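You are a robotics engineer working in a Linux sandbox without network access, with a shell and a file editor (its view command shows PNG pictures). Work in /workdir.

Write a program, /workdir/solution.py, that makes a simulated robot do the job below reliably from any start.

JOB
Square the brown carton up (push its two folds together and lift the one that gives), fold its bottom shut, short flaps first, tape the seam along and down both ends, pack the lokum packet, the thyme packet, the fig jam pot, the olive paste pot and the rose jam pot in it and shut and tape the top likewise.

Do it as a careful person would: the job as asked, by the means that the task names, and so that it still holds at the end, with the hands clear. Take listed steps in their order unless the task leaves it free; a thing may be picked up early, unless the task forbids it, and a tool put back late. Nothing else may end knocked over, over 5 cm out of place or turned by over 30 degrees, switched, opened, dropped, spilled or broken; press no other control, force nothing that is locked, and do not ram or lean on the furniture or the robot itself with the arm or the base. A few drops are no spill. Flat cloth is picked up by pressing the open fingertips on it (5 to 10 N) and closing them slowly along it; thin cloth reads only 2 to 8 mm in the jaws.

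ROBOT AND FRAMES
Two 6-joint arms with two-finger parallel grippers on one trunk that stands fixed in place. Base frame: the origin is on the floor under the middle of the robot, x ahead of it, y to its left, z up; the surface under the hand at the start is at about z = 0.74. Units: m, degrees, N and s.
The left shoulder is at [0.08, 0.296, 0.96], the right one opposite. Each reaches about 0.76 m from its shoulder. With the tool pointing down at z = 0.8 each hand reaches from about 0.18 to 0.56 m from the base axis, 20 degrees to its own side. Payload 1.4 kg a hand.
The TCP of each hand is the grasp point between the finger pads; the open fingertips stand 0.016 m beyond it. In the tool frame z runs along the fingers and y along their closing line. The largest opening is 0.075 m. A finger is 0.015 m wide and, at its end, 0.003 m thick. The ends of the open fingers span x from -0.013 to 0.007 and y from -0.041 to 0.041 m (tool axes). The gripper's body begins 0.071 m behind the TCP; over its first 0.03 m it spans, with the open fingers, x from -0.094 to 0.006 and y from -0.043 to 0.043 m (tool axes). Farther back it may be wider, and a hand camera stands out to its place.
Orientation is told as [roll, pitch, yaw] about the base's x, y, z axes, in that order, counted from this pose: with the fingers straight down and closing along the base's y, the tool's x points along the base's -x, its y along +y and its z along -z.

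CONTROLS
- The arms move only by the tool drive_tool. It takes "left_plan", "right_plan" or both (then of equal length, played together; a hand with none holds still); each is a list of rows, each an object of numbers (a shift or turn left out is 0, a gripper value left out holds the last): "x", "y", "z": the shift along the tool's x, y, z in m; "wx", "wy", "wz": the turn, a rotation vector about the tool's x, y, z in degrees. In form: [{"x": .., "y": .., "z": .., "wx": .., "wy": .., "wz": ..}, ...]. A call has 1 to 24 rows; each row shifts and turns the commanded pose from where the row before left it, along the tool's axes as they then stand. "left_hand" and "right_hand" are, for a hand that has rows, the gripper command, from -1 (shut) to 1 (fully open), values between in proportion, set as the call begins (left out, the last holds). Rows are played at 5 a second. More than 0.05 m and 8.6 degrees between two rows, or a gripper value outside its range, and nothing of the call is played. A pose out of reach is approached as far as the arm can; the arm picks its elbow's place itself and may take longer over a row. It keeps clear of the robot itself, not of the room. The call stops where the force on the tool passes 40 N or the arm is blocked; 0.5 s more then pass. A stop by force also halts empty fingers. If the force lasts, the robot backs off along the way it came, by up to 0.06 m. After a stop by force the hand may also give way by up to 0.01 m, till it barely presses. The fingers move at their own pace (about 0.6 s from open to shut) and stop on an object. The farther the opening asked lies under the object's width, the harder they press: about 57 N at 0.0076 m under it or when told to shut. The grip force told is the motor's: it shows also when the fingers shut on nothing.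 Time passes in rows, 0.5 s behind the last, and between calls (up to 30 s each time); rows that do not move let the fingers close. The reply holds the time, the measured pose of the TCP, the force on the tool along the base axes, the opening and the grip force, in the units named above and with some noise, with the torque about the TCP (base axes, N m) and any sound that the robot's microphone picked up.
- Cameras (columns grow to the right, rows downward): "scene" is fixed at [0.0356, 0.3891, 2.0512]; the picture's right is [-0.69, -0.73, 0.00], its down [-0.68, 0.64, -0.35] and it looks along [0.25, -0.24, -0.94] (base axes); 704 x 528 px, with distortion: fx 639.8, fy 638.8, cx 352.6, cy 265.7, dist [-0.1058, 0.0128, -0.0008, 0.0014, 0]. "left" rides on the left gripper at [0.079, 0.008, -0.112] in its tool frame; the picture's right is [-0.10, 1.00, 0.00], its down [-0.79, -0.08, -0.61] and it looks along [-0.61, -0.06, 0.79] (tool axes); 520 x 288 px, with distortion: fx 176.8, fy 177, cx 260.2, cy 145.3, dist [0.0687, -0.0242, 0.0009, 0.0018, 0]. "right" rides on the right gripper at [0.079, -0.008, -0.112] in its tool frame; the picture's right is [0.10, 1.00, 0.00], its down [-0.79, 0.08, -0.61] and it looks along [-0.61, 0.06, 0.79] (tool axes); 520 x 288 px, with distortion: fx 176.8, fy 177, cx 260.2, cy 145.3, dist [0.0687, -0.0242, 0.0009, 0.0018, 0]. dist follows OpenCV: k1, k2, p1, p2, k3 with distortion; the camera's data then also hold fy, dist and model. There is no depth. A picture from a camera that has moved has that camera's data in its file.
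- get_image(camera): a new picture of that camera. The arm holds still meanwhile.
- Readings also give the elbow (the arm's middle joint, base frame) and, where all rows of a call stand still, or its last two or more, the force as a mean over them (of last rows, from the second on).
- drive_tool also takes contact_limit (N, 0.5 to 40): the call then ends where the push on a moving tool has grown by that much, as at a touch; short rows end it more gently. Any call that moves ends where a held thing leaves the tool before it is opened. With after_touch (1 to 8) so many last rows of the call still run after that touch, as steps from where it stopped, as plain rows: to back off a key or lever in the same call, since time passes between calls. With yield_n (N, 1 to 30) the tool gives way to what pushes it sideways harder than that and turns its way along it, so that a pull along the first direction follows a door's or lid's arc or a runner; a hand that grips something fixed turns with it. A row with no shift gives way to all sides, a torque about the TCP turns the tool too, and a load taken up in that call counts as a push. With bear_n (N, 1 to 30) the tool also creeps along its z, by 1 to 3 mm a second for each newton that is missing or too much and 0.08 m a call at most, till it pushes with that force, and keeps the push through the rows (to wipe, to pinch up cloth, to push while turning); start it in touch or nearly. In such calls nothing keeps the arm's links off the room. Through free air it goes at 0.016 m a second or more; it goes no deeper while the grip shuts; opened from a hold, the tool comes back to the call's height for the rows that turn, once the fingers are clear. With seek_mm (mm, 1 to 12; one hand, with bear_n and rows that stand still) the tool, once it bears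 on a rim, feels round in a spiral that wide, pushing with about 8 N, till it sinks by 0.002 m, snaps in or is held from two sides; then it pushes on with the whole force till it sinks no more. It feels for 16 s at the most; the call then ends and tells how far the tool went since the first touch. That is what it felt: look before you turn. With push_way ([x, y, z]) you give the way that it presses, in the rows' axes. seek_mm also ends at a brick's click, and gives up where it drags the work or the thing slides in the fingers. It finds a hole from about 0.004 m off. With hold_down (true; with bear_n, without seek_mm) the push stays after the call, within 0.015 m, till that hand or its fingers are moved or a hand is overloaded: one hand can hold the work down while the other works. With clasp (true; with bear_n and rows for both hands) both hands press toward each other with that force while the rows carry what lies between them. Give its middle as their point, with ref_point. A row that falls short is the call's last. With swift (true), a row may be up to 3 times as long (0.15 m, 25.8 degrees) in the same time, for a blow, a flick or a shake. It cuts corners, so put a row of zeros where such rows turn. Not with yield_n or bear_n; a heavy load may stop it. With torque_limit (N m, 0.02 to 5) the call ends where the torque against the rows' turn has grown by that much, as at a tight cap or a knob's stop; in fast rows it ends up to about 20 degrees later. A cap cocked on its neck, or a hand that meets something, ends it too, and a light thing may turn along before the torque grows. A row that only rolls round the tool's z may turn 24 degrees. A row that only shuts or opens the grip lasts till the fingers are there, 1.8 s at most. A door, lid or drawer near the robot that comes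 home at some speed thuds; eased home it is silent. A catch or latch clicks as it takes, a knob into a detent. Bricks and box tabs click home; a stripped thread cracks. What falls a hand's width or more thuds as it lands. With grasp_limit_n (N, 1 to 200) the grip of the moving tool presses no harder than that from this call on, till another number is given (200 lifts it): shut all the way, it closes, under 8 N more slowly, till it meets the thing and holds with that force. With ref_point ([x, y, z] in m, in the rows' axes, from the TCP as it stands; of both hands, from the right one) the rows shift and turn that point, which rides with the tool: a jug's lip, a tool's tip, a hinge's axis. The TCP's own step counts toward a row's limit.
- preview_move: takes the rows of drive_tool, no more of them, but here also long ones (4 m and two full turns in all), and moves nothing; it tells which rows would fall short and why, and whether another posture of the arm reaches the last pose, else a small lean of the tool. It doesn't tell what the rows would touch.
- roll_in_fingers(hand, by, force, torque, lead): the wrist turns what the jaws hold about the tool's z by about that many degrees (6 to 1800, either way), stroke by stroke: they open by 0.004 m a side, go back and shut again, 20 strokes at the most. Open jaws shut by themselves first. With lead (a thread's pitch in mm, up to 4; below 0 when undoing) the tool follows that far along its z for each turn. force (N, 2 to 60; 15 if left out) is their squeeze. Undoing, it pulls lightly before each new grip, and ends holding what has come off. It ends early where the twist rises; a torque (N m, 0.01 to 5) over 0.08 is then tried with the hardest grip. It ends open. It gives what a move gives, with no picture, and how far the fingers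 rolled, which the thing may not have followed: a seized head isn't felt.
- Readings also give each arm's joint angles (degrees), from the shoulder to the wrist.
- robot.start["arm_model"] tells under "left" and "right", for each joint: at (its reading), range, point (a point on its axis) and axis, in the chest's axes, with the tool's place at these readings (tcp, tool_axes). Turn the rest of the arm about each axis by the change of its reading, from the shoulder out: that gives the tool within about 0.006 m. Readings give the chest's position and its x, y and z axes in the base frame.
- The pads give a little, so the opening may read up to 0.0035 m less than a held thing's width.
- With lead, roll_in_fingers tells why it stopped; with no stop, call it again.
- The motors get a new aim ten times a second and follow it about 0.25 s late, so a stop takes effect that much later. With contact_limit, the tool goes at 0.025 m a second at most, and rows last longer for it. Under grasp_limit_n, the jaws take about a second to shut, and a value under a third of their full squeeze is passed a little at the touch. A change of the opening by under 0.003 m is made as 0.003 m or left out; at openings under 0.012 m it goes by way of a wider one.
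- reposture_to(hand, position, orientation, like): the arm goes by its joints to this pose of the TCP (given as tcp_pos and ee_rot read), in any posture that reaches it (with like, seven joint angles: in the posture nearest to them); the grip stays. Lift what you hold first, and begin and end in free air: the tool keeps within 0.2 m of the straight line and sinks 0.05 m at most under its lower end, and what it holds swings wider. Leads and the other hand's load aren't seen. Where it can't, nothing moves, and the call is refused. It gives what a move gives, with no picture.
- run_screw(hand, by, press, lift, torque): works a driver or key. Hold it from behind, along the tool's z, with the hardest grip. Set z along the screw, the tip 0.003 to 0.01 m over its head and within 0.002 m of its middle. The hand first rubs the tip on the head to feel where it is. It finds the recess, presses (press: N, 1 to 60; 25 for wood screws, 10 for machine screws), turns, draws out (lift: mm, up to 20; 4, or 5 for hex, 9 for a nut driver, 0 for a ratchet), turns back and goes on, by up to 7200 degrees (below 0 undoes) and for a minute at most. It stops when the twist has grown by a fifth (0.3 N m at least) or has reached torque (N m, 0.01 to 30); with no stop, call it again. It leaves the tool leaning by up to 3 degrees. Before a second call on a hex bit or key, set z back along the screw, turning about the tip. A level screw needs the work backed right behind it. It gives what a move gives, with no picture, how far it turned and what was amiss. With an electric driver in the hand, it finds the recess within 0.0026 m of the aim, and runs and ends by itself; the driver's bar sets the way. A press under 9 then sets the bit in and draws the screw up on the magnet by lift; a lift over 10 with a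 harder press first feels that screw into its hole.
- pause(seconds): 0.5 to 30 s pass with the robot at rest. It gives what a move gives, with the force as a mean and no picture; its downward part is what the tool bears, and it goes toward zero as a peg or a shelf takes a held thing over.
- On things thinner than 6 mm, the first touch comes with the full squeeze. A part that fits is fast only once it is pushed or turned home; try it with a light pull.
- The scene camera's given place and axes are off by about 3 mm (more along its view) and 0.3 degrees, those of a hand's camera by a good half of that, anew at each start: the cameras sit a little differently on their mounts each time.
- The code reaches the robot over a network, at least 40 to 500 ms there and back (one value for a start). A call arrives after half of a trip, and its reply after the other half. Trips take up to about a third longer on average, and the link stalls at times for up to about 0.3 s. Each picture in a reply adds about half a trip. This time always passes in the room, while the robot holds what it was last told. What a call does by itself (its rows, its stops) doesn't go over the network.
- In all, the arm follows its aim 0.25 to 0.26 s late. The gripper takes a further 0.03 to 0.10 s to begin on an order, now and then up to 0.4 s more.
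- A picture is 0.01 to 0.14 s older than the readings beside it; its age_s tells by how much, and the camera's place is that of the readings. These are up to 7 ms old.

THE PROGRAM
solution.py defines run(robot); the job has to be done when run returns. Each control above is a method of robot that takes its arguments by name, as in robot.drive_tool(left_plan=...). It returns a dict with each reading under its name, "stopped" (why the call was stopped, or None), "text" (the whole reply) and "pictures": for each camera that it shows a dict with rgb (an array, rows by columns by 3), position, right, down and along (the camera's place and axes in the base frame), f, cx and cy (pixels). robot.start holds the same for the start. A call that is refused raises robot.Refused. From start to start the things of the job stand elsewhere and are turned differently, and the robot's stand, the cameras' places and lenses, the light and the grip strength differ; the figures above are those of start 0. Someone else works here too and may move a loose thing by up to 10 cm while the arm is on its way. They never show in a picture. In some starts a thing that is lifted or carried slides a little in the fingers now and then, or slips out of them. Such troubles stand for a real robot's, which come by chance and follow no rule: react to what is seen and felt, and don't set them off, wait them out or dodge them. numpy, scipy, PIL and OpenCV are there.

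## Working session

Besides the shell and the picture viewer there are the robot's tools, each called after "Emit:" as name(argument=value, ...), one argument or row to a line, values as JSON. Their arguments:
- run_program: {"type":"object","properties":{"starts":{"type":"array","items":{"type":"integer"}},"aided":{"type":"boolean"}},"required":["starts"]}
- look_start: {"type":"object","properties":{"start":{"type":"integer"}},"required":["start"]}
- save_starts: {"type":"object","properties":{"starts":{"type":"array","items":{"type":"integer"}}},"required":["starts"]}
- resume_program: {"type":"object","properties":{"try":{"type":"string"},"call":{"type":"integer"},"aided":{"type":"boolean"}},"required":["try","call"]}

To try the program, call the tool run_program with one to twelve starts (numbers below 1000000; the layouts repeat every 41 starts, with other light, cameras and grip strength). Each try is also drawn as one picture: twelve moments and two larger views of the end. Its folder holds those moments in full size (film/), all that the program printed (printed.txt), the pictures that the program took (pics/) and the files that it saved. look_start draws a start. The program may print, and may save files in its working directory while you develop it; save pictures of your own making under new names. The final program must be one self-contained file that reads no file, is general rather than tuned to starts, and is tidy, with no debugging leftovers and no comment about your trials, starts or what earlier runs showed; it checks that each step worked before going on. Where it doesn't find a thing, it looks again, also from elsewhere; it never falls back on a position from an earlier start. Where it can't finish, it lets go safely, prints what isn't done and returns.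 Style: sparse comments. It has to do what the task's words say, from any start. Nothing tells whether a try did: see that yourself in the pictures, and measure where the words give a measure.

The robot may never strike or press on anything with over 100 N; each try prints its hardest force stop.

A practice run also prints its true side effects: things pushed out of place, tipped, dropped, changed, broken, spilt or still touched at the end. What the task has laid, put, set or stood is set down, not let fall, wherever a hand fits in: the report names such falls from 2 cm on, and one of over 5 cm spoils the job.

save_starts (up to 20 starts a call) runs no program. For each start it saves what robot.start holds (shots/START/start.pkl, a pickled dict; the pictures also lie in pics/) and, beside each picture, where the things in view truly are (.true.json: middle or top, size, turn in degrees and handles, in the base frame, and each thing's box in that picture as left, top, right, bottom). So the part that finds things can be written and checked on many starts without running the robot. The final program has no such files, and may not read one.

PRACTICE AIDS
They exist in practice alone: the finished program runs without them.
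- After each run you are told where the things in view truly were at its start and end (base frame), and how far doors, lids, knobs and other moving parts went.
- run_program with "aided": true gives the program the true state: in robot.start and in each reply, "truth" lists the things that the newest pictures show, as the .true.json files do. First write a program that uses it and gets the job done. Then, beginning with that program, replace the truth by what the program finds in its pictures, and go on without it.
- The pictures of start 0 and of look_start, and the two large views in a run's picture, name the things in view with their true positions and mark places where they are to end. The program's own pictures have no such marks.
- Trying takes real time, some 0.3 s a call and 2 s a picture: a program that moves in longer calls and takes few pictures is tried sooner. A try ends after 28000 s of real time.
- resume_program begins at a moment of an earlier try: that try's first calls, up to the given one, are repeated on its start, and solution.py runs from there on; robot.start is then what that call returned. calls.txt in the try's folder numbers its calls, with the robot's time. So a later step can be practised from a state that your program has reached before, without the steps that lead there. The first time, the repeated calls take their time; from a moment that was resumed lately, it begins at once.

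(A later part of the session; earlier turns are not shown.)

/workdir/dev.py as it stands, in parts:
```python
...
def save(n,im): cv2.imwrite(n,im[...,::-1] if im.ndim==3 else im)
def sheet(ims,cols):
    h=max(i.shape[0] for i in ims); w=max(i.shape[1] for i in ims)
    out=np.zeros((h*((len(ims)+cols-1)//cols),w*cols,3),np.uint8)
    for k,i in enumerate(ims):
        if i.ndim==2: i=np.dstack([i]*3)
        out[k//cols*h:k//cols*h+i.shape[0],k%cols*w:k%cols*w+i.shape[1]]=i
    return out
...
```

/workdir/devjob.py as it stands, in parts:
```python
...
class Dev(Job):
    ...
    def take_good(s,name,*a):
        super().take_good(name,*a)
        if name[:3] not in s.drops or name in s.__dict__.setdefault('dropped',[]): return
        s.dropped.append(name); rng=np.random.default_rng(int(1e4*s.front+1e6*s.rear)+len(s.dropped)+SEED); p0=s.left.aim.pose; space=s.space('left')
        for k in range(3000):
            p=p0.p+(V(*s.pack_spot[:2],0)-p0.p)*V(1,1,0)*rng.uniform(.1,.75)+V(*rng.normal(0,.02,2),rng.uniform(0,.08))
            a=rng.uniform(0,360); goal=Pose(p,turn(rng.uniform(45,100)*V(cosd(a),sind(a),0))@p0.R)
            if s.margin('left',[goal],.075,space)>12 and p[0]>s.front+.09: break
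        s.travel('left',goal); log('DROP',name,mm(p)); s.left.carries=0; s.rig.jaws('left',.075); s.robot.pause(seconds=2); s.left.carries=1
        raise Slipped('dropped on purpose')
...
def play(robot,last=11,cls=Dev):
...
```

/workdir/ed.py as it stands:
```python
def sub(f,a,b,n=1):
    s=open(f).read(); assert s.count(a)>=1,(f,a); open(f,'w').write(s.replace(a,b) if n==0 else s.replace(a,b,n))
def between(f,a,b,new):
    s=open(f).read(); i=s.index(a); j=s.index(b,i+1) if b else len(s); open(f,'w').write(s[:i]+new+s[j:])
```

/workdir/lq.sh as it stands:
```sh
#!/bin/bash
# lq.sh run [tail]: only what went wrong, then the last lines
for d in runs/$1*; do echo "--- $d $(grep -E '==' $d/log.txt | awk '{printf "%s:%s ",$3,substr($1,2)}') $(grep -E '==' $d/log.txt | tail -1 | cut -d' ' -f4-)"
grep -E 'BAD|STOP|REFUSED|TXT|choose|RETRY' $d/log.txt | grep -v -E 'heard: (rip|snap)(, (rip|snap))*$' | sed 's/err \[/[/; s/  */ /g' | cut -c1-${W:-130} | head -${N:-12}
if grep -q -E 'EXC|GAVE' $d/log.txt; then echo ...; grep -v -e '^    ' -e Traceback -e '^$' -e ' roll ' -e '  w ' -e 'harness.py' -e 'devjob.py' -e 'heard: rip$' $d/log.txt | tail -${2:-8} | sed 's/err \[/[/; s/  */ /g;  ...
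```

View /workdir/runs/079_start42/film.png

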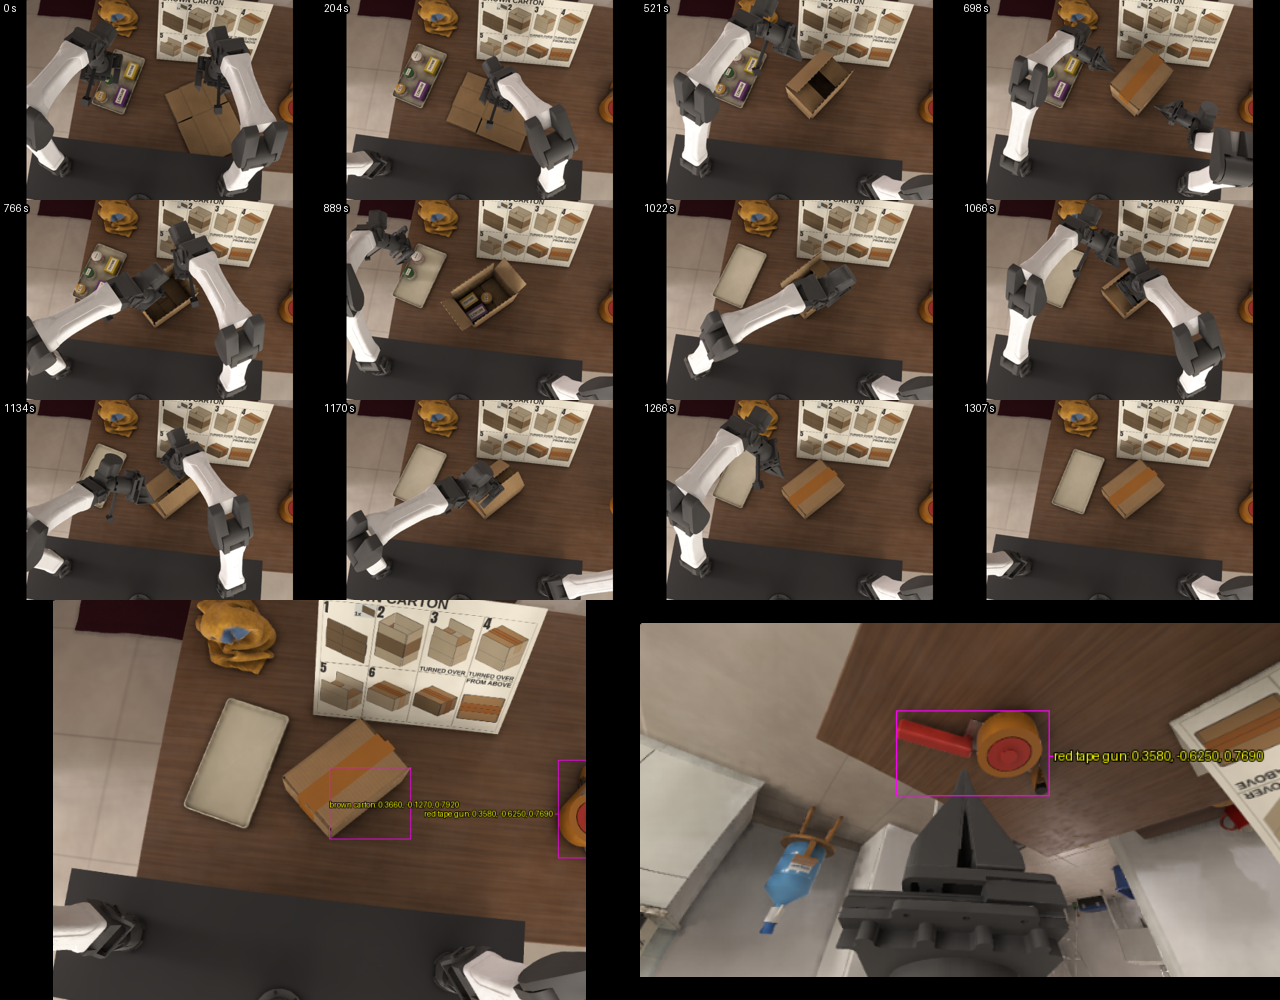

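```bash
cd /workdir && cp solution.py old/solution_079.py; ls runs/079_start42 runs/079_start42/film
```

```text
runs/079_start42:
calls.txt
film
film.png
pics
printed.txt
solution.py

runs/079_start42/film:
00_0s.png
01_204s.png
02_521s.png
03_698s.png
04_766s.png
05_889s.png
06_1022s.png
07_1066s.png
08_1134s.png
09_1170s.png
10_1266s.png
11_1307s.png
```

```bash
cd /workdir && python - <<'E'
import cv2,glob,os,numpy as np
from dev import save,sheet
ims=[]
for r in ('079_start42','079_start45'):
    f=sorted(glob.glob(f'runs/{r}/film/*.png'))[-1]; im=cv2.imread(f)[...,::-1]; print(im.shape)
    ims.append(cv2.resize(np.ascontiguousarray(im[120:330,270:520]),None,fx=2,fy=2,interpolation=cv2.INTER_CUBIC))
    F=sorted(glob.glob(f'runs/{r}/pics/*.png'),key=lambda f:int(os.path.basename(f).split('_')[0]))
    print([os.path.basename(f) for f in F[-22:]])
save('v/a.png',sheet(ims,2))
E
```

```text
(400, 640, 3)
['713_scene.png', '714_scene.png', '716_left.png', '718_left.png', '720_left.png', '723_scene.png', '724_right.png', '733_scene.png', '734_left.png', '736_scene.png', '737_left.png', '787_scene.png', '788_left.png', '789_scene.png', '790_scene.png', '792_left.png', '793_scene.png', '795_right.png', '798_scene.png', '799_left.png', '816_scene.png', '817_left.png']
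(400, 640, 3)
['641_scene.png', '642_right.png', '649_scene.png', '650_left.png', '658_scene.png', '659_left.png', '663_scene.png', '664_right.png', '675_scene.png', '676_left.png', '678_scene.png', '679_left.png', '730_scene.png', '731_left.png', '732_scene.png', '733_scene.png', '734_scene.png', '736_right.png', '738_scene.png', '739_right.png', '754_scene.png', '755_right.png']
```

View /workdir/v/a.png

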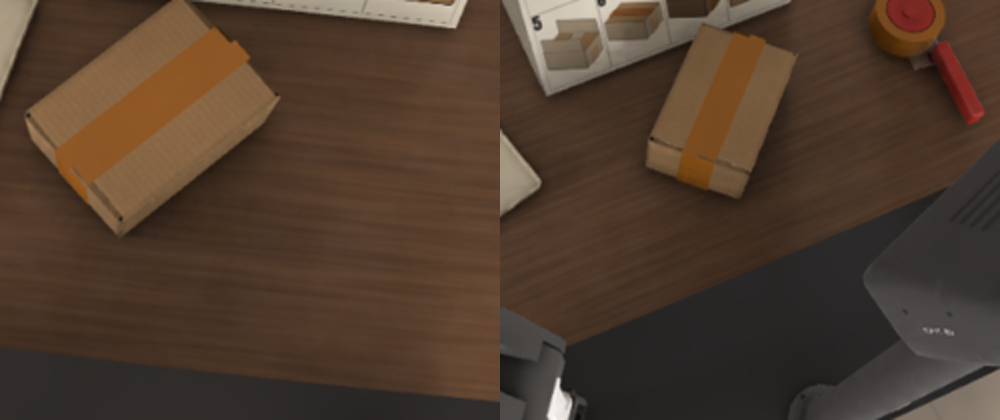

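```bash
cd /workdir && python - <<'E'
import cv2,glob,os,numpy as np
from dev import save,sheet
ims=[]
for f in ('079_start42/pics/795_right','079_start45/pics/736_right','079_start42/pics/792_left','079_start45/pics/731_left'):
    im=cv2.imread(f'runs/{f}.png')[::-1,::-1,::-1]; im=(255*(im/255.)**.75).astype(np.uint8)
    ims.append(cv2.resize(np.ascontiguousarray(im),None,fx=1.6,fy=1.6,interpolation=cv2.INTER_CUBIC))
save('v/a.png',sheet(ims,2))
E
```

```text
(no output)
```

View /workdir/v/a.png

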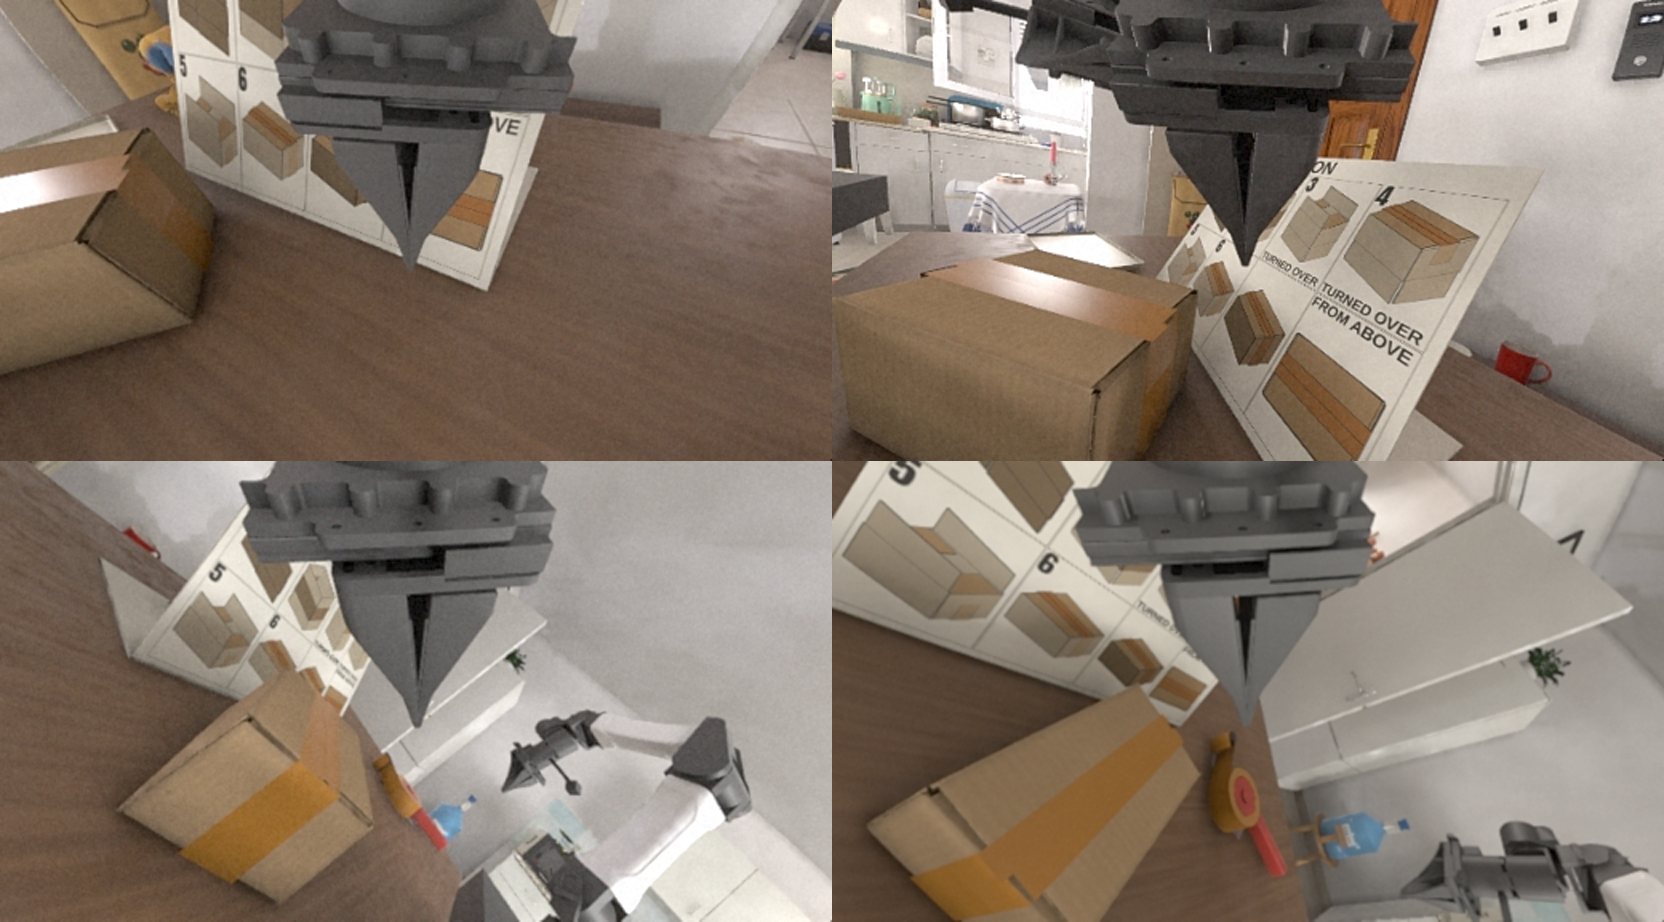

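```bash
cd /workdir && python - <<'E'
import cv2,glob,os,numpy as np
from dev import save,sheet
ims=[]
for f,c in (('079_start42/pics/795_right',(80,110)),('079_start45/pics/736_right',(195,215)),('079_start42/pics/792_left',(200,165)),('079_start45/pics/731_left',(205,170))):
    im=cv2.imread(f'runs/{f}.png')[::-1,::-1,::-1]; im=(255*(im/255.)**.75).astype(np.uint8)[c[1]-40:c[1]+40,c[0]-40:c[0]+40]
    ims.append(cv2.resize(np.ascontiguousarray(im),None,fx=5,fy=5,interpolation=cv2.INTER_CUBIC))
save('v/a.png',sheet(ims,4))
E
```

```text
(no output)
```

View /workdir/v/a.png

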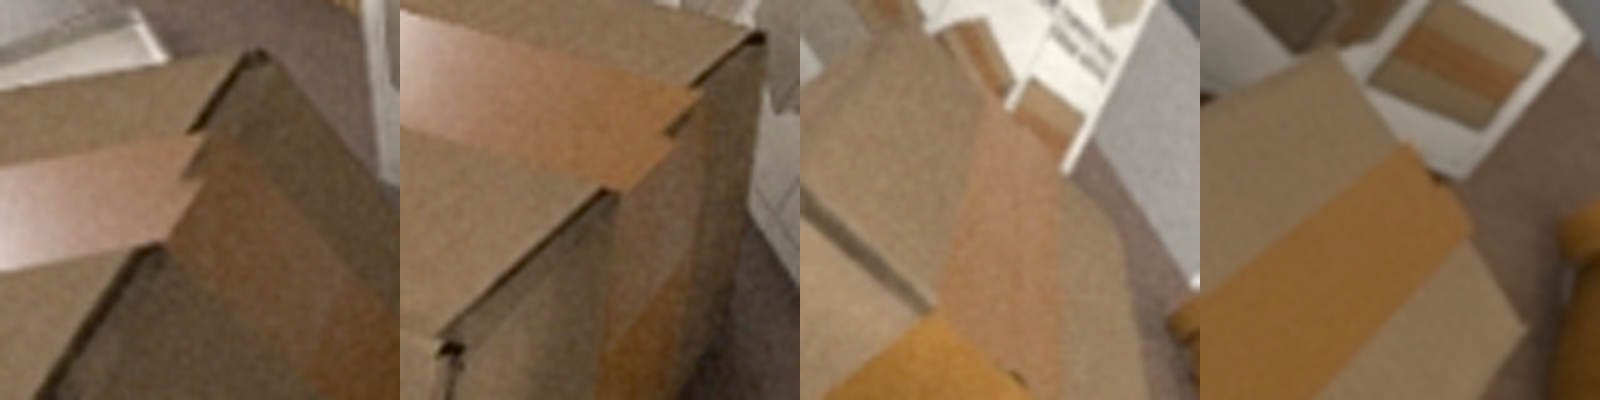

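```bash
cd /workdir && cat > t/e1.py <<'E'
import sys; sys.path.insert(0,'/workdir')
from ed import *
sub('devjob.py',"rng.uniform(.1,.75)","rng.uniform(.0,.6)")
sub('devjob.py',"""        if name[:3] not in s.drops or""","""        if isinstance(s.drops,int) and s.drops: s.drops=tuple(np.random.default_rng(int(1e6*s.rear)).choice(['thy','lok','fig','ros','oli'],s.drops,False,[.14,.14,.24,.24,.24]))
        if name[:3] not in s.drops or""")
E
python t/e1.py && cat > solution.py <<'E'
import sys; sys.path.insert(0,'/workdir')
from devjob import *
Dev.drops=2
def run(robot): play(robot)
E
```

```text
(no output)
```

Emit:
run_program(
  starts=[51,53,54,57,59,60,61,63],
  aided=true,
)

```text
start 51: the program ran to its end; ended at 1573 s after 1015 calls; force stops 0; side effects: none; picture: runs/080_start51/film.png
truly, at the start (base frame, m): brown carton middle [0.477, -0.149, 0.742], turned -90.0 degrees; lokum packet middle [0.589, 0.116, 0.759], turned 38.0 degrees; brown carton inside top [0.433, -0.149, 0.813], turned -90.0 degrees; thyme packet middle [0.683, 0.19, 0.761], turned 38.0 degrees; fig jam pot middle [0.517, 0.159, 0.765], turned 38.0 degrees; olive paste pot middle [0.58, 0.208, 0.765], turned 38.0 degrees; rose jam pot middle [0.643, 0.258, 0.765], turned 38.0 degrees; brown carton left bottom flap middle [0.395, -0.119, 0.748], turned to 0.0 degrees (shut 90.0, open 0.0); brown carton front bottom flap middle [0.391, -0.149, 0.742], turned to 0.0 degrees (shut 90.0, open 0.0); brown carton back bottom flap middle [0.391, -0.289, 0.751], turned to 0.0 degrees (shut 90.0, open 0.0); brown carton left wall middle [0.477, -0.119, 0.748], turned to 2.0 degrees (shut 90.0, open 0.0); brown carton right bottom flap middle [0.395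, -0.319, 0.744], turned to -0.0 degrees (shut 90.0, open 0.0); brown carton back wall middle [0.477, -0.289, 0.751], turned to 178.0 degrees (shut 90.0, open 0.0); brown carton right wall middle [0.477, -0.319, 0.744], turned to 2.0 degrees (shut 90.0, open 0.0); brown carton left top flap middle [0.56, -0.119, 0.748], turned to 0.0 degrees (shut 90.0, open 0.0); brown carton front top flap middle [0.564, -0.149, 0.742], turned to 0.0 degrees (shut 90.0, open 0.0)
truly, at the end (base frame, m): brown carton middle [0.366, -0.13, 0.792], turned 135.0 degrees; red tape gun middle [0.554, -0.537, 0.769], turned -5.0 degrees
truly, parts that move: brown carton left bottom flap turns from 90 (shut) to 0 (open) degrees: 0 at the start, -0.4 to 150.8 on the way, 89.7 at the end; brown carton front bottom flap turns from 90 (shut) to 0 (open) degrees: 0 at the start, -3.3 to 90.3 on the way, 90 at the end; brown carton back bottom flap turns from 90 (shut) to 0 (open) degrees: 0 at the start, -3.3 to 90.6 on the way, 90 at the end; brown carton left wall turns from 90 (shut) to 0 (open) degrees: 2 at the start, 2 to 115.3 on the way, 87.3 at the end; brown carton right bottom flap turns from 90 (shut) to 0 (open) degrees: -0 at the start, -0.4 to 137.6 on the way, 89.7 at the end; brown carton back wall turns from 90 (shut) to 0 (open) degrees: 178 at the start, 64.7 to 178 on the way, 92.7 at the end; brown carton right wall turns from 90 (shut) to 0 (open) degrees: 2 at the start, 2 to 115.3 on the way, 87.3 at the end; brown carton left top flap turns from 90 (shut) to 0 (open) degrees: 0 at the start, -67.4 to 124.7 on the way, 90 at the end

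start 53: the program ran to its end; ended at 1792 s after 1002 calls; force stops 0; side effects: w gifts was pushed out of place; w carton front top is still touched; w gun is still touched; picture: runs/080_start53/film.png
truly, at the start (base frame, m): brown carton middle [0.509, -0.209, 0.742], turned -113.0 degrees; lokum packet middle [0.566, 0.074, 0.759], turned 22.0 degrees; brown carton inside top [0.468, -0.192, 0.813], turned -113.0 degrees; thyme packet middle [0.677, 0.118, 0.761], turned 22.0 degrees; fig jam pot middle [0.509, 0.135, 0.765], turned 22.0 degrees; olive paste pot middle [0.583, 0.165, 0.765], turned 22.0 degrees; rose jam pot middle [0.658, 0.194, 0.765], turned 22.0 degrees; brown carton front bottom flap middle [0.429, -0.176, 0.742], turned to 0.0 degrees (shut 90.0, open 0.0); brown carton left bottom flap middle [0.444, -0.15, 0.748], turned to 0.0 degrees (shut 90.0, open 0.0); brown carton back bottom flap middle [0.375, -0.305, 0.751], turned to 0.0 degrees (shut 90.0, open 0.0); brown carton left wall middle [0.52, -0.182, 0.748], turned to 2.0 degrees (shut 90.0, open 0.0); brown carton back wall middle [0.455, -0.338, 0.751], turned to 178.0 degrees (shut 90.0, open 0.0); brown carton left top flap middle [0.596, -0.213, 0.748], turned to 0.0 degrees (shut 90.0, open 0.0); brown carton front top flap middle [0.588, -0.243, 0.742], turned to 0.0 degrees (shut 90.0, open 0.0); brown carton back top flap middle [0.534, -0.372, 0.751], turned to 0.0 degrees (shut 90.0, open 0.0)
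truly, at the end (base frame, m): brown carton middle [0.365, -0.128, 0.792], turned 136.0 degrees; brown carton right top flap middle [0.365, -0.027, 0.839], turned to 90.3 degrees (shut 90.0, open 0.0); brown carton front top flap middle [0.389, -0.102, 0.843], turned to 90.4 degrees (shut 90.0, open 0.0); brown carton back top flap middle [0.439, -0.04, 0.864], turned to 53.2 degrees (shut 90.0, open 0.0); brown carton right wall middle [0.338, -0.003, 0.792], turned to 87.2 degrees (shut 90.0, open 0.0); red tape gun middle [0.458, -0.049, 0.991], turned 40.0 degrees; brown carton back wall middle [0.459, -0.019, 0.792], turned to 92.8 degrees (shut 90.0, open 0.0); brown carton left top flap middle [0.459, -0.12, 0.839], turned to 90.1 degrees (shut 90.0, open 0.0); brown carton left wall middle [0.486, -0.144, 0.792], turned to 87.2 degrees (shut 90.0, open 0.0); cream gift tray middle [0.547, 0.229, 0.746], turned -23.0 degrees
truly, parts that move: brown carton front bottom flap turns from 90 (shut) to 0 (open) degrees: 0 at the start, -3 to 90.3 on the way, 90 at the end; brown carton left bottom flap turns from 90 (shut) to 0 (open) degrees: 0 at the start, -0.1 to 144.4 on the way, 89.7 at the end; brown carton back bottom flap turns from 90 (shut) to 0 (open) degrees: 0 at the start, -2.6 to 90.6 on the way, 90 at the end; brown carton left wall turns from 90 (shut) to 0 (open) degrees: 2 at the start, 2 to 114.3 on the way, 87.2 at the end; brown carton back wall turns from 90 (shut) to 0 (open) degrees: 178 at the start, 65.7 to 178 on the way, 92.8 at the end; brown carton left top flap turns from 90 (shut) to 0 (open) degrees: 0 at the start, -66.9 to 124.4 on the way, 90.1 at the end; brown carton front top flap turns from 90 (shut) to 0 (open) degrees: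 0 at the start, -4.5 to 90.4 on the way, 90.4 at the end; brown carton back top flap turns from 90 (shut) to 0 (open) degrees: 0 at the start, -3.7 to 90.5 on the way, 53.2 at the end
EXC Trouble(Trouble('the arm has no way there'))

start 54: the program ran to its end; ended at 2001 s after 1129 calls; force stops 0; side effects: none; picture: runs/080_start54/film.png
truly, at the start (base frame, m): brown carton middle [0.45, -0.255, 0.742], turned -116.0 degrees; lokum packet middle [0.43, 0.178, 0.759], turned -75.0 degrees; brown carton inside top [0.41, -0.235, 0.813], turned -116.0 degrees; thyme packet middle [0.462, 0.062, 0.761], turned -75.0 degrees; fig jam pot middle [0.498, 0.227, 0.765], turned -75.0 degrees; olive paste pot middle [0.519, 0.15, 0.765], turned -75.0 degrees; rose jam pot middle [0.54, 0.073, 0.765], turned -75.0 degrees; brown carton left bottom flap middle [0.39, -0.191, 0.748], turned to 0.0 degrees (shut 90.0, open 0.0); brown carton front bottom flap middle [0.373, -0.217, 0.742], turned to 0.0 degrees (shut 90.0, open 0.0); brown carton left wall middle [0.464, -0.228, 0.748], turned to 2.0 degrees (shut 90.0, open 0.0); brown carton back bottom flap middle [0.311, -0.342, 0.751], turned to 0.0 degrees (shut 90.0, open 0.0); brown carton back wall middle [0.389, -0.38, 0.751], turned to 178.0 degrees (shut 90.0, open 0.0); brown carton left top flap middle [0.538, -0.264, 0.748], turned to 0.0 degrees (shut 90.0, open 0.0); brown carton front top flap middle [0.528, -0.293, 0.742], turned to 0.0 degrees (shut 90.0, open 0.0); cream gift tray middle [0.486, 0.126, 0.746], turned -75.0 degrees; brown carton back top flap middle [0.467, -0.418, 0.751], turned to 0.0 degrees (shut 90.0, open 0.0)
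truly, at the end (base frame, m): brown carton middle [0.367, -0.156, 0.792], turned 134.0 degrees; red tape gun middle [0.507, -0.662, 0.769], turned 19.0 degrees
truly, parts that move: brown carton left bottom flap turns from 90 (shut) to 0 (open) degrees: 0 at the start, 0 to 145.3 on the way, 89.7 at the end; brown carton front bottom flap turns from 90 (shut) to 0 (open) degrees: 0 at the start, -3 to 90.3 on the way, 90 at the end; brown carton left wall turns from 90 (shut) to 0 (open) degrees: 2 at the start, 2 to 114.5 on the way, 87.2 at the end; brown carton back bottom flap turns from 90 (shut) to 0 (open) degrees: 0 at the start, -3.1 to 90.4 on the way, 90 at the end; brown carton back wall turns from 90 (shut) to 0 (open) degrees: 178 at the start, 65.5 to 178 on the way, 92.8 at the end; brown carton left top flap turns from 90 (shut) to 0 (open) degrees: 0 at the start, -67.3 to 126.9 on the way, 90 at the end; brown carton front top flap turns from 90 (shut) to 0 (open) degrees: 0 at the start, -4 to 90.3 on the way, 90.3 at the end; brown carton back top flap turns from 90 (shut) to 0 (open) degrees: 0 at the start, -1.4 to 90.6 on the way, 90.3 at the end

start 57: the program ran to its end; ended at 1970 s after 1095 calls; force stops 0; side effects: none; picture: runs/080_start57/film.png
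truly, at the start (base frame, m): lokum packet middle [0.437, 0.18, 0.759], turned -94.0 degrees; brown carton inside top [0.499, -0.207, 0.813], turned -175.0 degrees; thyme packet middle [0.429, 0.06, 0.761], turned -94.0 degrees; fig jam pot middle [0.517, 0.205, 0.765], turned -94.0 degrees; olive paste pot middle [0.512, 0.125, 0.765], turned -94.0 degrees; rose jam pot middle [0.507, 0.045, 0.765], turned -94.0 degrees; brown carton back bottom flap middle [0.356, -0.177, 0.751], turned to 0.0 degrees (shut 90.0, open 0.0); brown carton right bottom flap middle [0.327, -0.184, 0.744], turned to -0.0 degrees (shut 90.0, open 0.0); brown carton back wall middle [0.364, -0.263, 0.751], turned to 178.0 degrees (shut 90.0, open 0.0); brown carton back top flap middle [0.371, -0.349, 0.751], turned to 0.0 degrees (shut 90.0, open 0.0); brown carton front bottom flap middle [0.496, -0.165, 0.742], turned to 0.0 degrees (shut 90.0, open 0.0); brown carton left bottom flap middle [0.526, -0.167, 0.748], turned to 0.0 degrees (shut 90.0, open 0.0); brown carton left wall middle [0.533, -0.249, 0.748], turned to 2.0 degrees (shut 90.0, open 0.0); brown carton front top flap middle [0.511, -0.337, 0.742], turned to 0.0 degrees (shut 90.0, open 0.0); brown carton left top flap middle [0.54, -0.331, 0.748], turned to 0.0 degrees (shut 90.0, open 0.0); cream gift tray middle [0.473, 0.112, 0.746], turned -94.0 degrees
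truly, at the end (base frame, m): brown carton middle [0.377, -0.209, 0.792], turned 137.0 degrees; red tape gun middle [0.465, -0.62, 0.769], turned 7.0 degrees; brown carton front top flap middle [0.401, -0.183, 0.843], turned to 90.3 degrees (shut 90.0, open 0.0); brown carton left top flap middle [0.471, -0.201, 0.839], turned to 90.0 degrees (shut 90.0, open 0.0)
truly, parts that move: brown carton back bottom flap turns from 90 (shut) to 0 (open) degrees: 0 at the start, -2.6 to 90.7 on the way, 90 at the end; brown carton right bottom flap turns from 90 (shut) to 0 (open) degrees: -0 at the start, -0 to 137.8 on the way, 89.7 at the end; brown carton back wall turns from 90 (shut) to 0 (open) degrees: 178 at the start, 63.1 to 178 on the way, 92.8 at the end; brown carton back top flap turns from 90 (shut) to 0 (open) degrees: 0 at the start, -2.7 to 90.7 on the way, 90.3 at the end; brown carton front bottom flap turns from 90 (shut) to 0 (open) degrees: 0 at the start, -3.6 to 90.3 on the way, 90 at the end; brown carton left bottom flap turns from 90 (shut) to 0 (open) degrees: 0 at the start, 0 to 145.9 on the way, 89.7 at the end; brown carton left wall turns from 90 (shut) to 0 (open) degrees: 2 at the start, 2 to 116.9 on the way, 87.2 at the end; brown carton front top flap turns from 90 (shut) to 0 (open) degrees: 0 at the start, -4.2 to 90.4 on the way, 90.3 at the end

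start 59: the program ran to its end; ended at 1827 s after 1213 calls; force stops 0; side effects: none; picture: runs/080_start59/film.png
truly, at the start (base frame, m): brown carton middle [0.361, -0.134, 0.742], turned -94.0 degrees; lokum packet middle [0.456, 0.275, 0.759], turned -98.0 degrees; brown carton inside top [0.316, -0.131, 0.813], turned -94.0 degrees; thyme packet middle [0.439, 0.156, 0.761], turned -98.0 degrees; fig jam pot middle [0.538, 0.293, 0.765], turned -98.0 degrees; olive paste pot middle [0.526, 0.214, 0.765], turned -98.0 degrees; rose jam pot middle [0.514, 0.135, 0.765], turned -98.0 degrees; cream gift tray middle [0.486, 0.204, 0.746], turned -98.0 degrees; brown carton left bottom flap middle [0.28, -0.098, 0.748], turned to 0.0 degrees (shut 90.0, open 0.0); brown carton left wall middle [0.363, -0.104, 0.748], turned to 2.0 degrees (shut 90.0, open 0.0); brown carton front bottom flap middle [0.274, -0.128, 0.742], turned to 0.0 degrees (shut 90.0, open 0.0); brown carton left top flap middle [0.445, -0.109, 0.748], turned to 0.0 degrees (shut 90.0, open 0.0); brown carton back bottom flap middle [0.265, -0.268, 0.751], turned to 0.0 degrees (shut 90.0, open 0.0); brown carton back wall middle [0.351, -0.273, 0.751], turned to 178.0 degrees (shut 90.0, open 0.0); brown carton front top flap middle [0.447, -0.14, 0.742], turned to 0.0 degrees (shut 90.0, open 0.0); brown carton right bottom flap middle [0.267, -0.298, 0.744], turned to -0.0 degrees (shut 90.0, open 0.0)
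truly, at the end (base frame, m): brown carton middle [0.36, -0.129, 0.792], turned 133.0 degrees; fig jam pot middle [0.174, 0.047, 0.763], turned -150.0 degrees; red tape gun middle [0.441, -0.561, 0.769], turned 0.0 degrees
truly, parts that move: brown carton left bottom flap turns from 90 (shut) to 0 (open) degrees: 0 at the start, 0 to 147.2 on the way, 89.7 at the end; brown carton left wall turns from 90 (shut) to 0 (open) degrees: 2 at the start, 2 to 115.9 on the way, 87.2 at the end; brown carton front bottom flap turns from 90 (shut) to 0 (open) degrees: 0 at the start, -3 to 90.3 on the way, 90 at the end; brown carton left top flap turns from 90 (shut) to 0 (open) degrees: 0 at the start, -71.7 to 126.4 on the way, 90 at the end; brown carton back bottom flap turns from 90 (shut) to 0 (open) degrees: 0 at the start, -3.3 to 90.7 on the way, 90 at the end; brown carton back wall turns from 90 (shut) to 0 (open) degrees: 178 at the start, 64.1 to 178 on the way, 92.8 at the end; brown carton front top flap turns from 90 (shut) to 0 (open) degrees: 0 at the start, -3.9 to 90.3 on the way, 90.3 at the end; brown carton right bottom flap turns from 90 (shut) to 0 (open) degrees: -0 at the start, -0 to 137.1 on the way, 89.7 at the end

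start 60: the program ran to its end; ended at 1837 s after 1168 calls; force stops 0; side effects: none; picture: runs/080_start60/film.png
truly, at the start (base frame, m): brown carton middle [0.49, -0.277, 0.742], turned -79.0 degrees; lokum packet middle [0.482, 0.209, 0.759], turned -124.0 degrees; brown carton inside top [0.446, -0.285, 0.813], turned -79.0 degrees; thyme packet middle [0.414, 0.11, 0.761], turned -124.0 degrees; fig jam pot middle [0.563, 0.189, 0.765], turned -124.0 degrees; olive paste pot middle [0.518, 0.123, 0.765], turned -124.0 degrees; rose jam pot middle [0.473, 0.057, 0.765], turned -124.0 degrees; brown carton left bottom flap middle [0.403, -0.263, 0.748], turned to 0.0 degrees (shut 90.0, open 0.0); brown carton front bottom flap middle [0.405, -0.293, 0.742], turned to 0.0 degrees (shut 90.0, open 0.0); brown carton left wall middle [0.484, -0.247, 0.748], turned to 2.0 degrees (shut 90.0, open 0.0); brown carton back bottom flap middle [0.431, -0.43, 0.751], turned to 0.0 degrees (shut 90.0, open 0.0); brown carton left top flap middle [0.565, -0.232, 0.748], turned to 0.0 degrees (shut 90.0, open 0.0); brown carton front top flap middle [0.574, -0.26, 0.742], turned to 0.0 degrees (shut 90.0, open 0.0); brown carton back wall middle [0.516, -0.414, 0.751], turned to 178.0 degrees (shut 90.0, open 0.0); brown carton back top flap middle [0.601, -0.398, 0.751], turned to 0.0 degrees (shut 90.0, open 0.0); cream gift tray middle [0.478, 0.132, 0.746], turned -124.0 degrees
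truly, at the end (base frame, m): brown carton middle [0.372, -0.176, 0.792], turned 131.0 degrees; rose jam pot middle [0.753, 0.255, 0.761], turned 156.0 degrees; red tape gun middle [0.524, -0.664, 0.769], turned 17.0 degrees
truly, parts that move: brown carton left bottom flap turns from 90 (shut) to 0 (open) degrees: 0 at the start, 0 to 143.9 on the way, 89.7 at the end; brown carton front bottom flap turns from 90 (shut) to 0 (open) degrees: 0 at the start, -2.9 to 90.3 on the way, 90 at the end; brown carton left wall turns from 90 (shut) to 0 (open) degrees: 2 at the start, 2 to 116.5 on the way, 87.3 at the end; brown carton back bottom flap turns from 90 (shut) to 0 (open) degrees: 0 at the start, -3.3 to 90.6 on the way, 90 at the end; brown carton left top flap turns from 90 (shut) to 0 (open) degrees: 0 at the start, -66.7 to 123.6 on the way, 90 at the end; brown carton front top flap turns from 90 (shut) to 0 (open) degrees: 0 at the start, -3.8 to 90.3 on the way, 90.2 at the end; brown carton back wall turns from 90 (shut) to 0 (open) degrees: 178 at the start, 63.5 to 178 on the way, 92.7 at the end; brown carton back top flap turns from 90 (shut) to 0 (open) degrees: 0 at the start, -3.3 to 90.7 on the way, 90.3 at the end

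start 61: the program ran to its end; ended at 732 s after 376 calls; force stops 0; side effects: w gifts was pushed out of place; w carton back bottom is still touched; w carton front bottom is still touched; w gun is still touched; picture: runs/080_start61/film.png
truly, at the start (base frame, m): brown carton middle [0.504, -0.127, 0.742], turned -119.0 degrees; lokum packet middle [0.743, 0.311, 0.759], turned -161.0 degrees; brown carton inside top [0.465, -0.105, 0.813], turned -119.0 degrees; thyme packet middle [0.629, 0.272, 0.761], turned -161.0 degrees; fig jam pot middle [0.796, 0.247, 0.765], turned -161.0 degrees; olive paste pot middle [0.721, 0.221, 0.765], turned -161.0 degrees; rose jam pot middle [0.645, 0.195, 0.765], turned -161.0 degrees; brown carton back bottom flap middle [0.361, -0.208, 0.751], turned to 0.0 degrees (shut 90.0, open 0.0); brown carton front bottom flap middle [0.428, -0.085, 0.742], turned to 0.0 degrees (shut 90.0, open 0.0); brown carton left bottom flap middle [0.446, -0.061, 0.748], turned to 0.0 degrees (shut 90.0, open 0.0); brown carton back wall middle [0.437, -0.25, 0.751], turned to 178.0 degrees (shut 90.0, open 0.0); brown carton left wall middle [0.519, -0.1, 0.748], turned to 2.0 degrees (shut 90.0, open 0.0); brown carton back top flap middle [0.513, -0.291, 0.751], turned to 0.0 degrees (shut 90.0, open 0.0); brown carton front top flap middle [0.58, -0.168, 0.742], turned to 0.0 degrees (shut 90.0, open 0.0); brown carton left top flap middle [0.591, -0.14, 0.748], turned to 0.0 degrees (shut 90.0, open 0.0)
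truly, at the end (base frame, m): brown carton middle [0.386, -0.153, 0.861], turned -33.0 degrees; lokum packet middle [0.555, 0.33, 0.759], turned -89.0 degrees; brown carton inside top [0.424, -0.093, 0.906], turned -33.0 degrees; thyme packet middle [0.558, 0.21, 0.761], turned -89.0 degrees; fig jam pot middle [0.633, 0.362, 0.765], turned -89.0 degrees; olive paste pot middle [0.634, 0.282, 0.765], turned -89.0 degrees; rose jam pot middle [0.636, 0.202, 0.765], turned -89.0 degrees; brown carton back bottom flap middle [0.45, -0.066, 0.912], turned to 90.3 degrees (shut 90.0, open 0.0); brown carton front bottom flap middle [0.405, -0.123, 0.912], turned to 90.3 degrees (shut 90.0, open 0.0); brown carton left bottom flap middle [0.371, -0.06, 0.908], turned to 90.0 degrees (shut 90.0, open 0.0); brown carton right bottom flap middle [0.484, -0.129, 0.908], turned to 90.0 degrees (shut 90.0, open 0.0); red tape gun middle [0.248, 0.01, 1.008], turned -42.0 degrees; brown carton back wall middle [0.469, -0.036, 0.861], turned to 92.8 degrees (shut 90.0, open 0.0); brown carton left wall middle [0.342, -0.039, 0.861], turned to 87.2 degrees (shut 90.0, open 0.0); brown carton right wall middle [0.513, -0.149, 0.861], turned to 87.2 degrees (shut 90.0, open 0.0); brown carton left top flap middle [0.342, -0.039, 0.779], turned to 0.0 degrees (shut 90.0, open 0.0)
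truly, parts that move: brown carton back bottom flap turns from 90 (shut) to 0 (open) degrees: 0 at the start, -3 to 90.5 on the way, 90.3 at the end; brown carton front bottom flap turns from 90 (shut) to 0 (open) degrees: 0 at the start, -3.2 to 90.3 on the way, 90.3 at the end; brown carton left bottom flap turns from 90 (shut) to 0 (open) degrees: 0 at the start, 0 to 149.2 on the way, 90 at the end; brown carton back wall turns from 90 (shut) to 0 (open) degrees: 178 at the start, 64.6 to 178 on the way, 92.8 at the end; brown carton left wall turns from 90 (shut) to 0 (open) degrees: 2 at the start, 2 to 115.4 on the way, 87.2 at the end; brown carton back top flap turns from 90 (shut) to 0 (open) degrees: 0 at the start, -3.2 to 2.2 on the way, 2.2 at the end; brown carton front top flap turns from 90 (shut) to 0 (open) degrees: 0 at the start, -0.2 to 3.3 on the way, 1.7 at the end; brown carton left top flap turns from 90 (shut) to 0 (open) degrees: 0 at the start, 0 to 0 on the way, 0 at the end
EXC Trouble(Trouble('the arm has no way there'))

start 63: the program ran to its end; ended at 1968 s after 1124 calls; force stops 0; side effects: none; picture: runs/080_start63/film.png
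truly, at the start (base frame, m): brown carton middle [0.495, -0.075, 0.742], turned -78.0 degrees; lokum packet middle [0.679, 0.345, 0.759], turned 169.0 degrees; brown carton inside top [0.451, -0.084, 0.813], turned -78.0 degrees; thyme packet middle [0.561, 0.368, 0.761], turned 169.0 degrees; fig jam pot middle [0.693, 0.262, 0.765], turned 169.0 degrees; olive paste pot middle [0.614, 0.278, 0.765], turned 169.0 degrees; rose jam pot middle [0.536, 0.293, 0.765], turned 169.0 degrees; brown carton left bottom flap middle [0.408, -0.063, 0.748], turned to 0.0 degrees (shut 90.0, open 0.0); brown carton front bottom flap middle [0.41, -0.093, 0.742], turned to 0.0 degrees (shut 90.0, open 0.0); brown carton left wall middle [0.488, -0.045, 0.748], turned to 2.0 degrees (shut 90.0, open 0.0); brown carton back bottom flap middle [0.44, -0.23, 0.751], turned to 0.0 degrees (shut 90.0, open 0.0); brown carton back wall middle [0.524, -0.212, 0.751], turned to 178.0 degrees (shut 90.0, open 0.0); brown carton left top flap middle [0.569, -0.028, 0.748], turned to 0.0 degrees (shut 90.0, open 0.0); brown carton front top flap middle [0.579, -0.057, 0.742], turned to 0.0 degrees (shut 90.0, open 0.0); brown carton back top flap middle [0.608, -0.193, 0.751], turned to 0.0 degrees (shut 90.0, open 0.0); carton leaflet middle [0.735, -0.089, 0.873], turned -78.0 degrees
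truly, at the end (base frame, m): brown carton middle [0.365, -0.135, 0.792], turned 135.0 degrees
truly, parts that move: brown carton left bottom flap turns from 90 (shut) to 0 (open) degrees: 0 at the start, 0 to 150.1 on the way, 89.7 at the end; brown carton front bottom flap turns from 90 (shut) to 0 (open) degrees: 0 at the start, -3 to 90.3 on the way, 90 at the end; brown carton left wall turns from 90 (shut) to 0 (open) degrees: 2 at the start, 2 to 116.7 on the way, 87.2 at the end; brown carton back bottom flap turns from 90 (shut) to 0 (open) degrees: 0 at the start, -2.9 to 90.6 on the way, 90 at the end; brown carton back wall turns from 90 (shut) to 0 (open) degrees: 178 at the start, 63.3 to 178 on the way, 92.8 at the end; brown carton left top flap turns from 90 (shut) to 0 (open) degrees: 0 at the start, -69.1 to 124.6 on the way, 89.9 at the end; brown carton front top flap turns from 90 (shut) to 0 (open) degrees: 0 at the start, -4.3 to 90 on the way, 90 at the end; brown carton back top flap turns from 90 (shut) to 0 (open) degrees: 0 at the start, -2.4 to 90.7 on the way, 90.3 at the end
```

```bash
cd /workdir; N=14 W=220 ./lq.sh 080_start53 10; N=14 W=220 ./lq.sh 080_start61 10
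```

```text
--- runs/080_start53 0:58 1:76 2:194 3:252 4:323 5:428 6:476 7:838 8:865 9:947  t=1710 cpu=112 real=2817 rss=505
#589 TXT heard: thud
#593 RETRY dropped on purpose pack_good:643/take_good:76 s(389 -28 44.1) 93 -1,-38,1,-38 [('rose jam pot', [638, 147, 770], -38.0, 13)]
#653 RETRY dropped on purpose pack_good:643/take_good:76 s(391 -27 44.9) 93 -1,-38,1,-38 [('olive paste pot', [532, 5, 761], 32.0, 180)]
#980 TXT right hand out of reach, approached as far as the arm can: row 5 (row 5: the arm would meet the other arm; short by 0.006 m and 1.0 degrees) | the left forearm leant on something, up to 11 N (39, 29, 1)
#981 TXT right hand out of reach, approached as far as the arm can: row 1 (row 1: the arm would meet the other arm; short by 0.014 m and 2.0 degrees) | the left forearm leant on something, up to 10 N (7, 29, 1)
#984 TXT left hand out of reach, approached as far as the arm can: row 1 (row 1: the arm would meet the other arm; short by 0.019 m and 4.0 degrees) | the left forearm leant on something, up to 10 N (7, 29, 1)
#985 TXT left hand out of reach, approached as far as the arm can: row 1 (row 1: the arm would meet the other arm; short by 0.033 m and 7.0 degrees) | the left forearm leant on something, up to 11 N (7, 29, 1)
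#986 TXT right hand out of reach, approached as far as the arm can: row 1 (row 1: the arm would meet the other arm; short by 0.012 m and 8.0 degrees) | the left forearm leant on something, up to 8 N (5, 29, 1)
#987 TXT right hand out of reach, approached as far as the arm can: row 1 (row 1: the arm would meet the other arm; short by 0.018 m and 8.0 degrees) | the left forearm leant on something, up to 8 N (5, 29, 1)
#988 TXT right hand out of reach, approached as far as the arm can: row 1 (row 1: the arm would meet the other arm; short by 0.02 m and 8.0 degrees) | the left forearm leant on something, up to 8 N (5, 29, 1)
#989 TXT right hand out of reach, approached as far as the arm can: row 1 (row 1: the arm would meet the other arm; short by 0.02 m and 7.0 degrees) | the left forearm leant on something, up to 8 N (4, 29, 1)
#990 TXT right hand out of reach, approached as far as the arm can: row 1 (row 1: the arm would meet the other arm; short by 0.023 m and 8.0 degrees) | the left forearm leant on something, up to 8 N (3, 29, 1)
#993 RETRY the arm has no way there tape:452/run_tape:394/unrolls:361/follow:93/follow:123/move:340 s(412 -74 46.4) 93 90,90,53,90 [('red tape gun', [458, -49, 992], 40.0, 118)]
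#996 RETRY the arm has no way there recover:78/recover:715/let_go:703/move:62/move:50/move:340 s(412 -74 46.4) 93 90,90,53,90 [('red tape gun', [458, -49, 992], 40.0, 118)]
...
#996 RETRY the arm has no way there recover:78/recover:715/let_go:703/move:62/move:50/move:340 s(412 -74 46.4) 93 90,90,53,90 [('red tape gun', [458, -49, 992], 40.0, 118)]
#999 RETRY the arm has no way there recover:78/recover:715/let_go:703/move:62/move:50/move:340 s(412 -74 46.4) 93 90,90,53,90 [('red tape gun', [458, -49, 992], 40.0, 118)]
#1002 RETRY the arm has no way there recover:78/recover:715/let_go:703/move:62/move:50/move:340 s(412 -74 46.4) 93 90,90,53,90 [('red tape gun', [458, -49, 991], 40.0, 118)]
#1002 EXC .move(hand, arm.aim.pose, wait=1)
 work.py 50, in move
 core.py 340, in move
core.Trouble: the arm has no way there
The above exception was the direct cause of the following exception:
 steps.py 736, in do
core.Trouble: the arm has no way there
--- runs/080_start61 0:61 1:84 2:165 3:222 4:292  t=596 cpu=48 real=935 rss=501
#353 STOP stopped in row 6 (left hand): the arm was blocked (hand on something outside); the commanded pose is now the measured one
#367 RETRY the roller does not find the near wall tape:452/run_tape:414 o(428 -94 57.3) 87 90,90,90,90 [('red tape gun', [247, 11, 1008], -42.0, 85)]
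#370 RETRY the arm has no way there recover:78/recover:715/let_go:703/move:62/move:50/move:340 o(428 -94 57.3) 87 90,90,90,90 [('red tape gun', [248, 11, 1008], -42.0, 85)]
#373 RETRY the arm has no way there recover:78/recover:715/let_go:703/move:62/move:50/move:340 o(428 -94 57.3) 87 90,90,90,90 [('red tape gun', [248, 10, 1008], -42.0, 85)]
#376 RETRY the arm has no way there recover:78/recover:715/let_go:703/move:62/move:50/move:340 o(428 -94 57.3) 87 90,90,90,90 [('red tape gun', [248, 10, 1008], -42.0, 85)]
...
#370 RETRY the arm has no way there recover:78/recover:715/let_go:703/move:62/move:50/move:340 o(428 -94 57.3) 87 90,90,90,90 [('red tape gun', [248, 11, 1008], -42.0, 85)]
#373 RETRY the arm has no way there recover:78/recover:715/let_go:703/move:62/move:50/move:340 o(428 -94 57.3) 87 90,90,90,90 [('red tape gun', [248, 10, 1008], -42.0, 85)]
#376 RETRY the arm has no way there recover:78/recover:715/let_go:703/move:62/move:50/move:340 o(428 -94 57.3) 87 90,90,90,90 [('red tape gun', [248, 10, 1008], -42.0, 85)]
#376 EXC .move(hand, arm.aim.pose, wait=1)
 work.py 50, in move
 core.py 340, in move
core.Trouble: the arm has no way there
The above exception was the direct cause of the following exception:
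 steps.py 736, in do
core.Trouble: the arm has no way there
```

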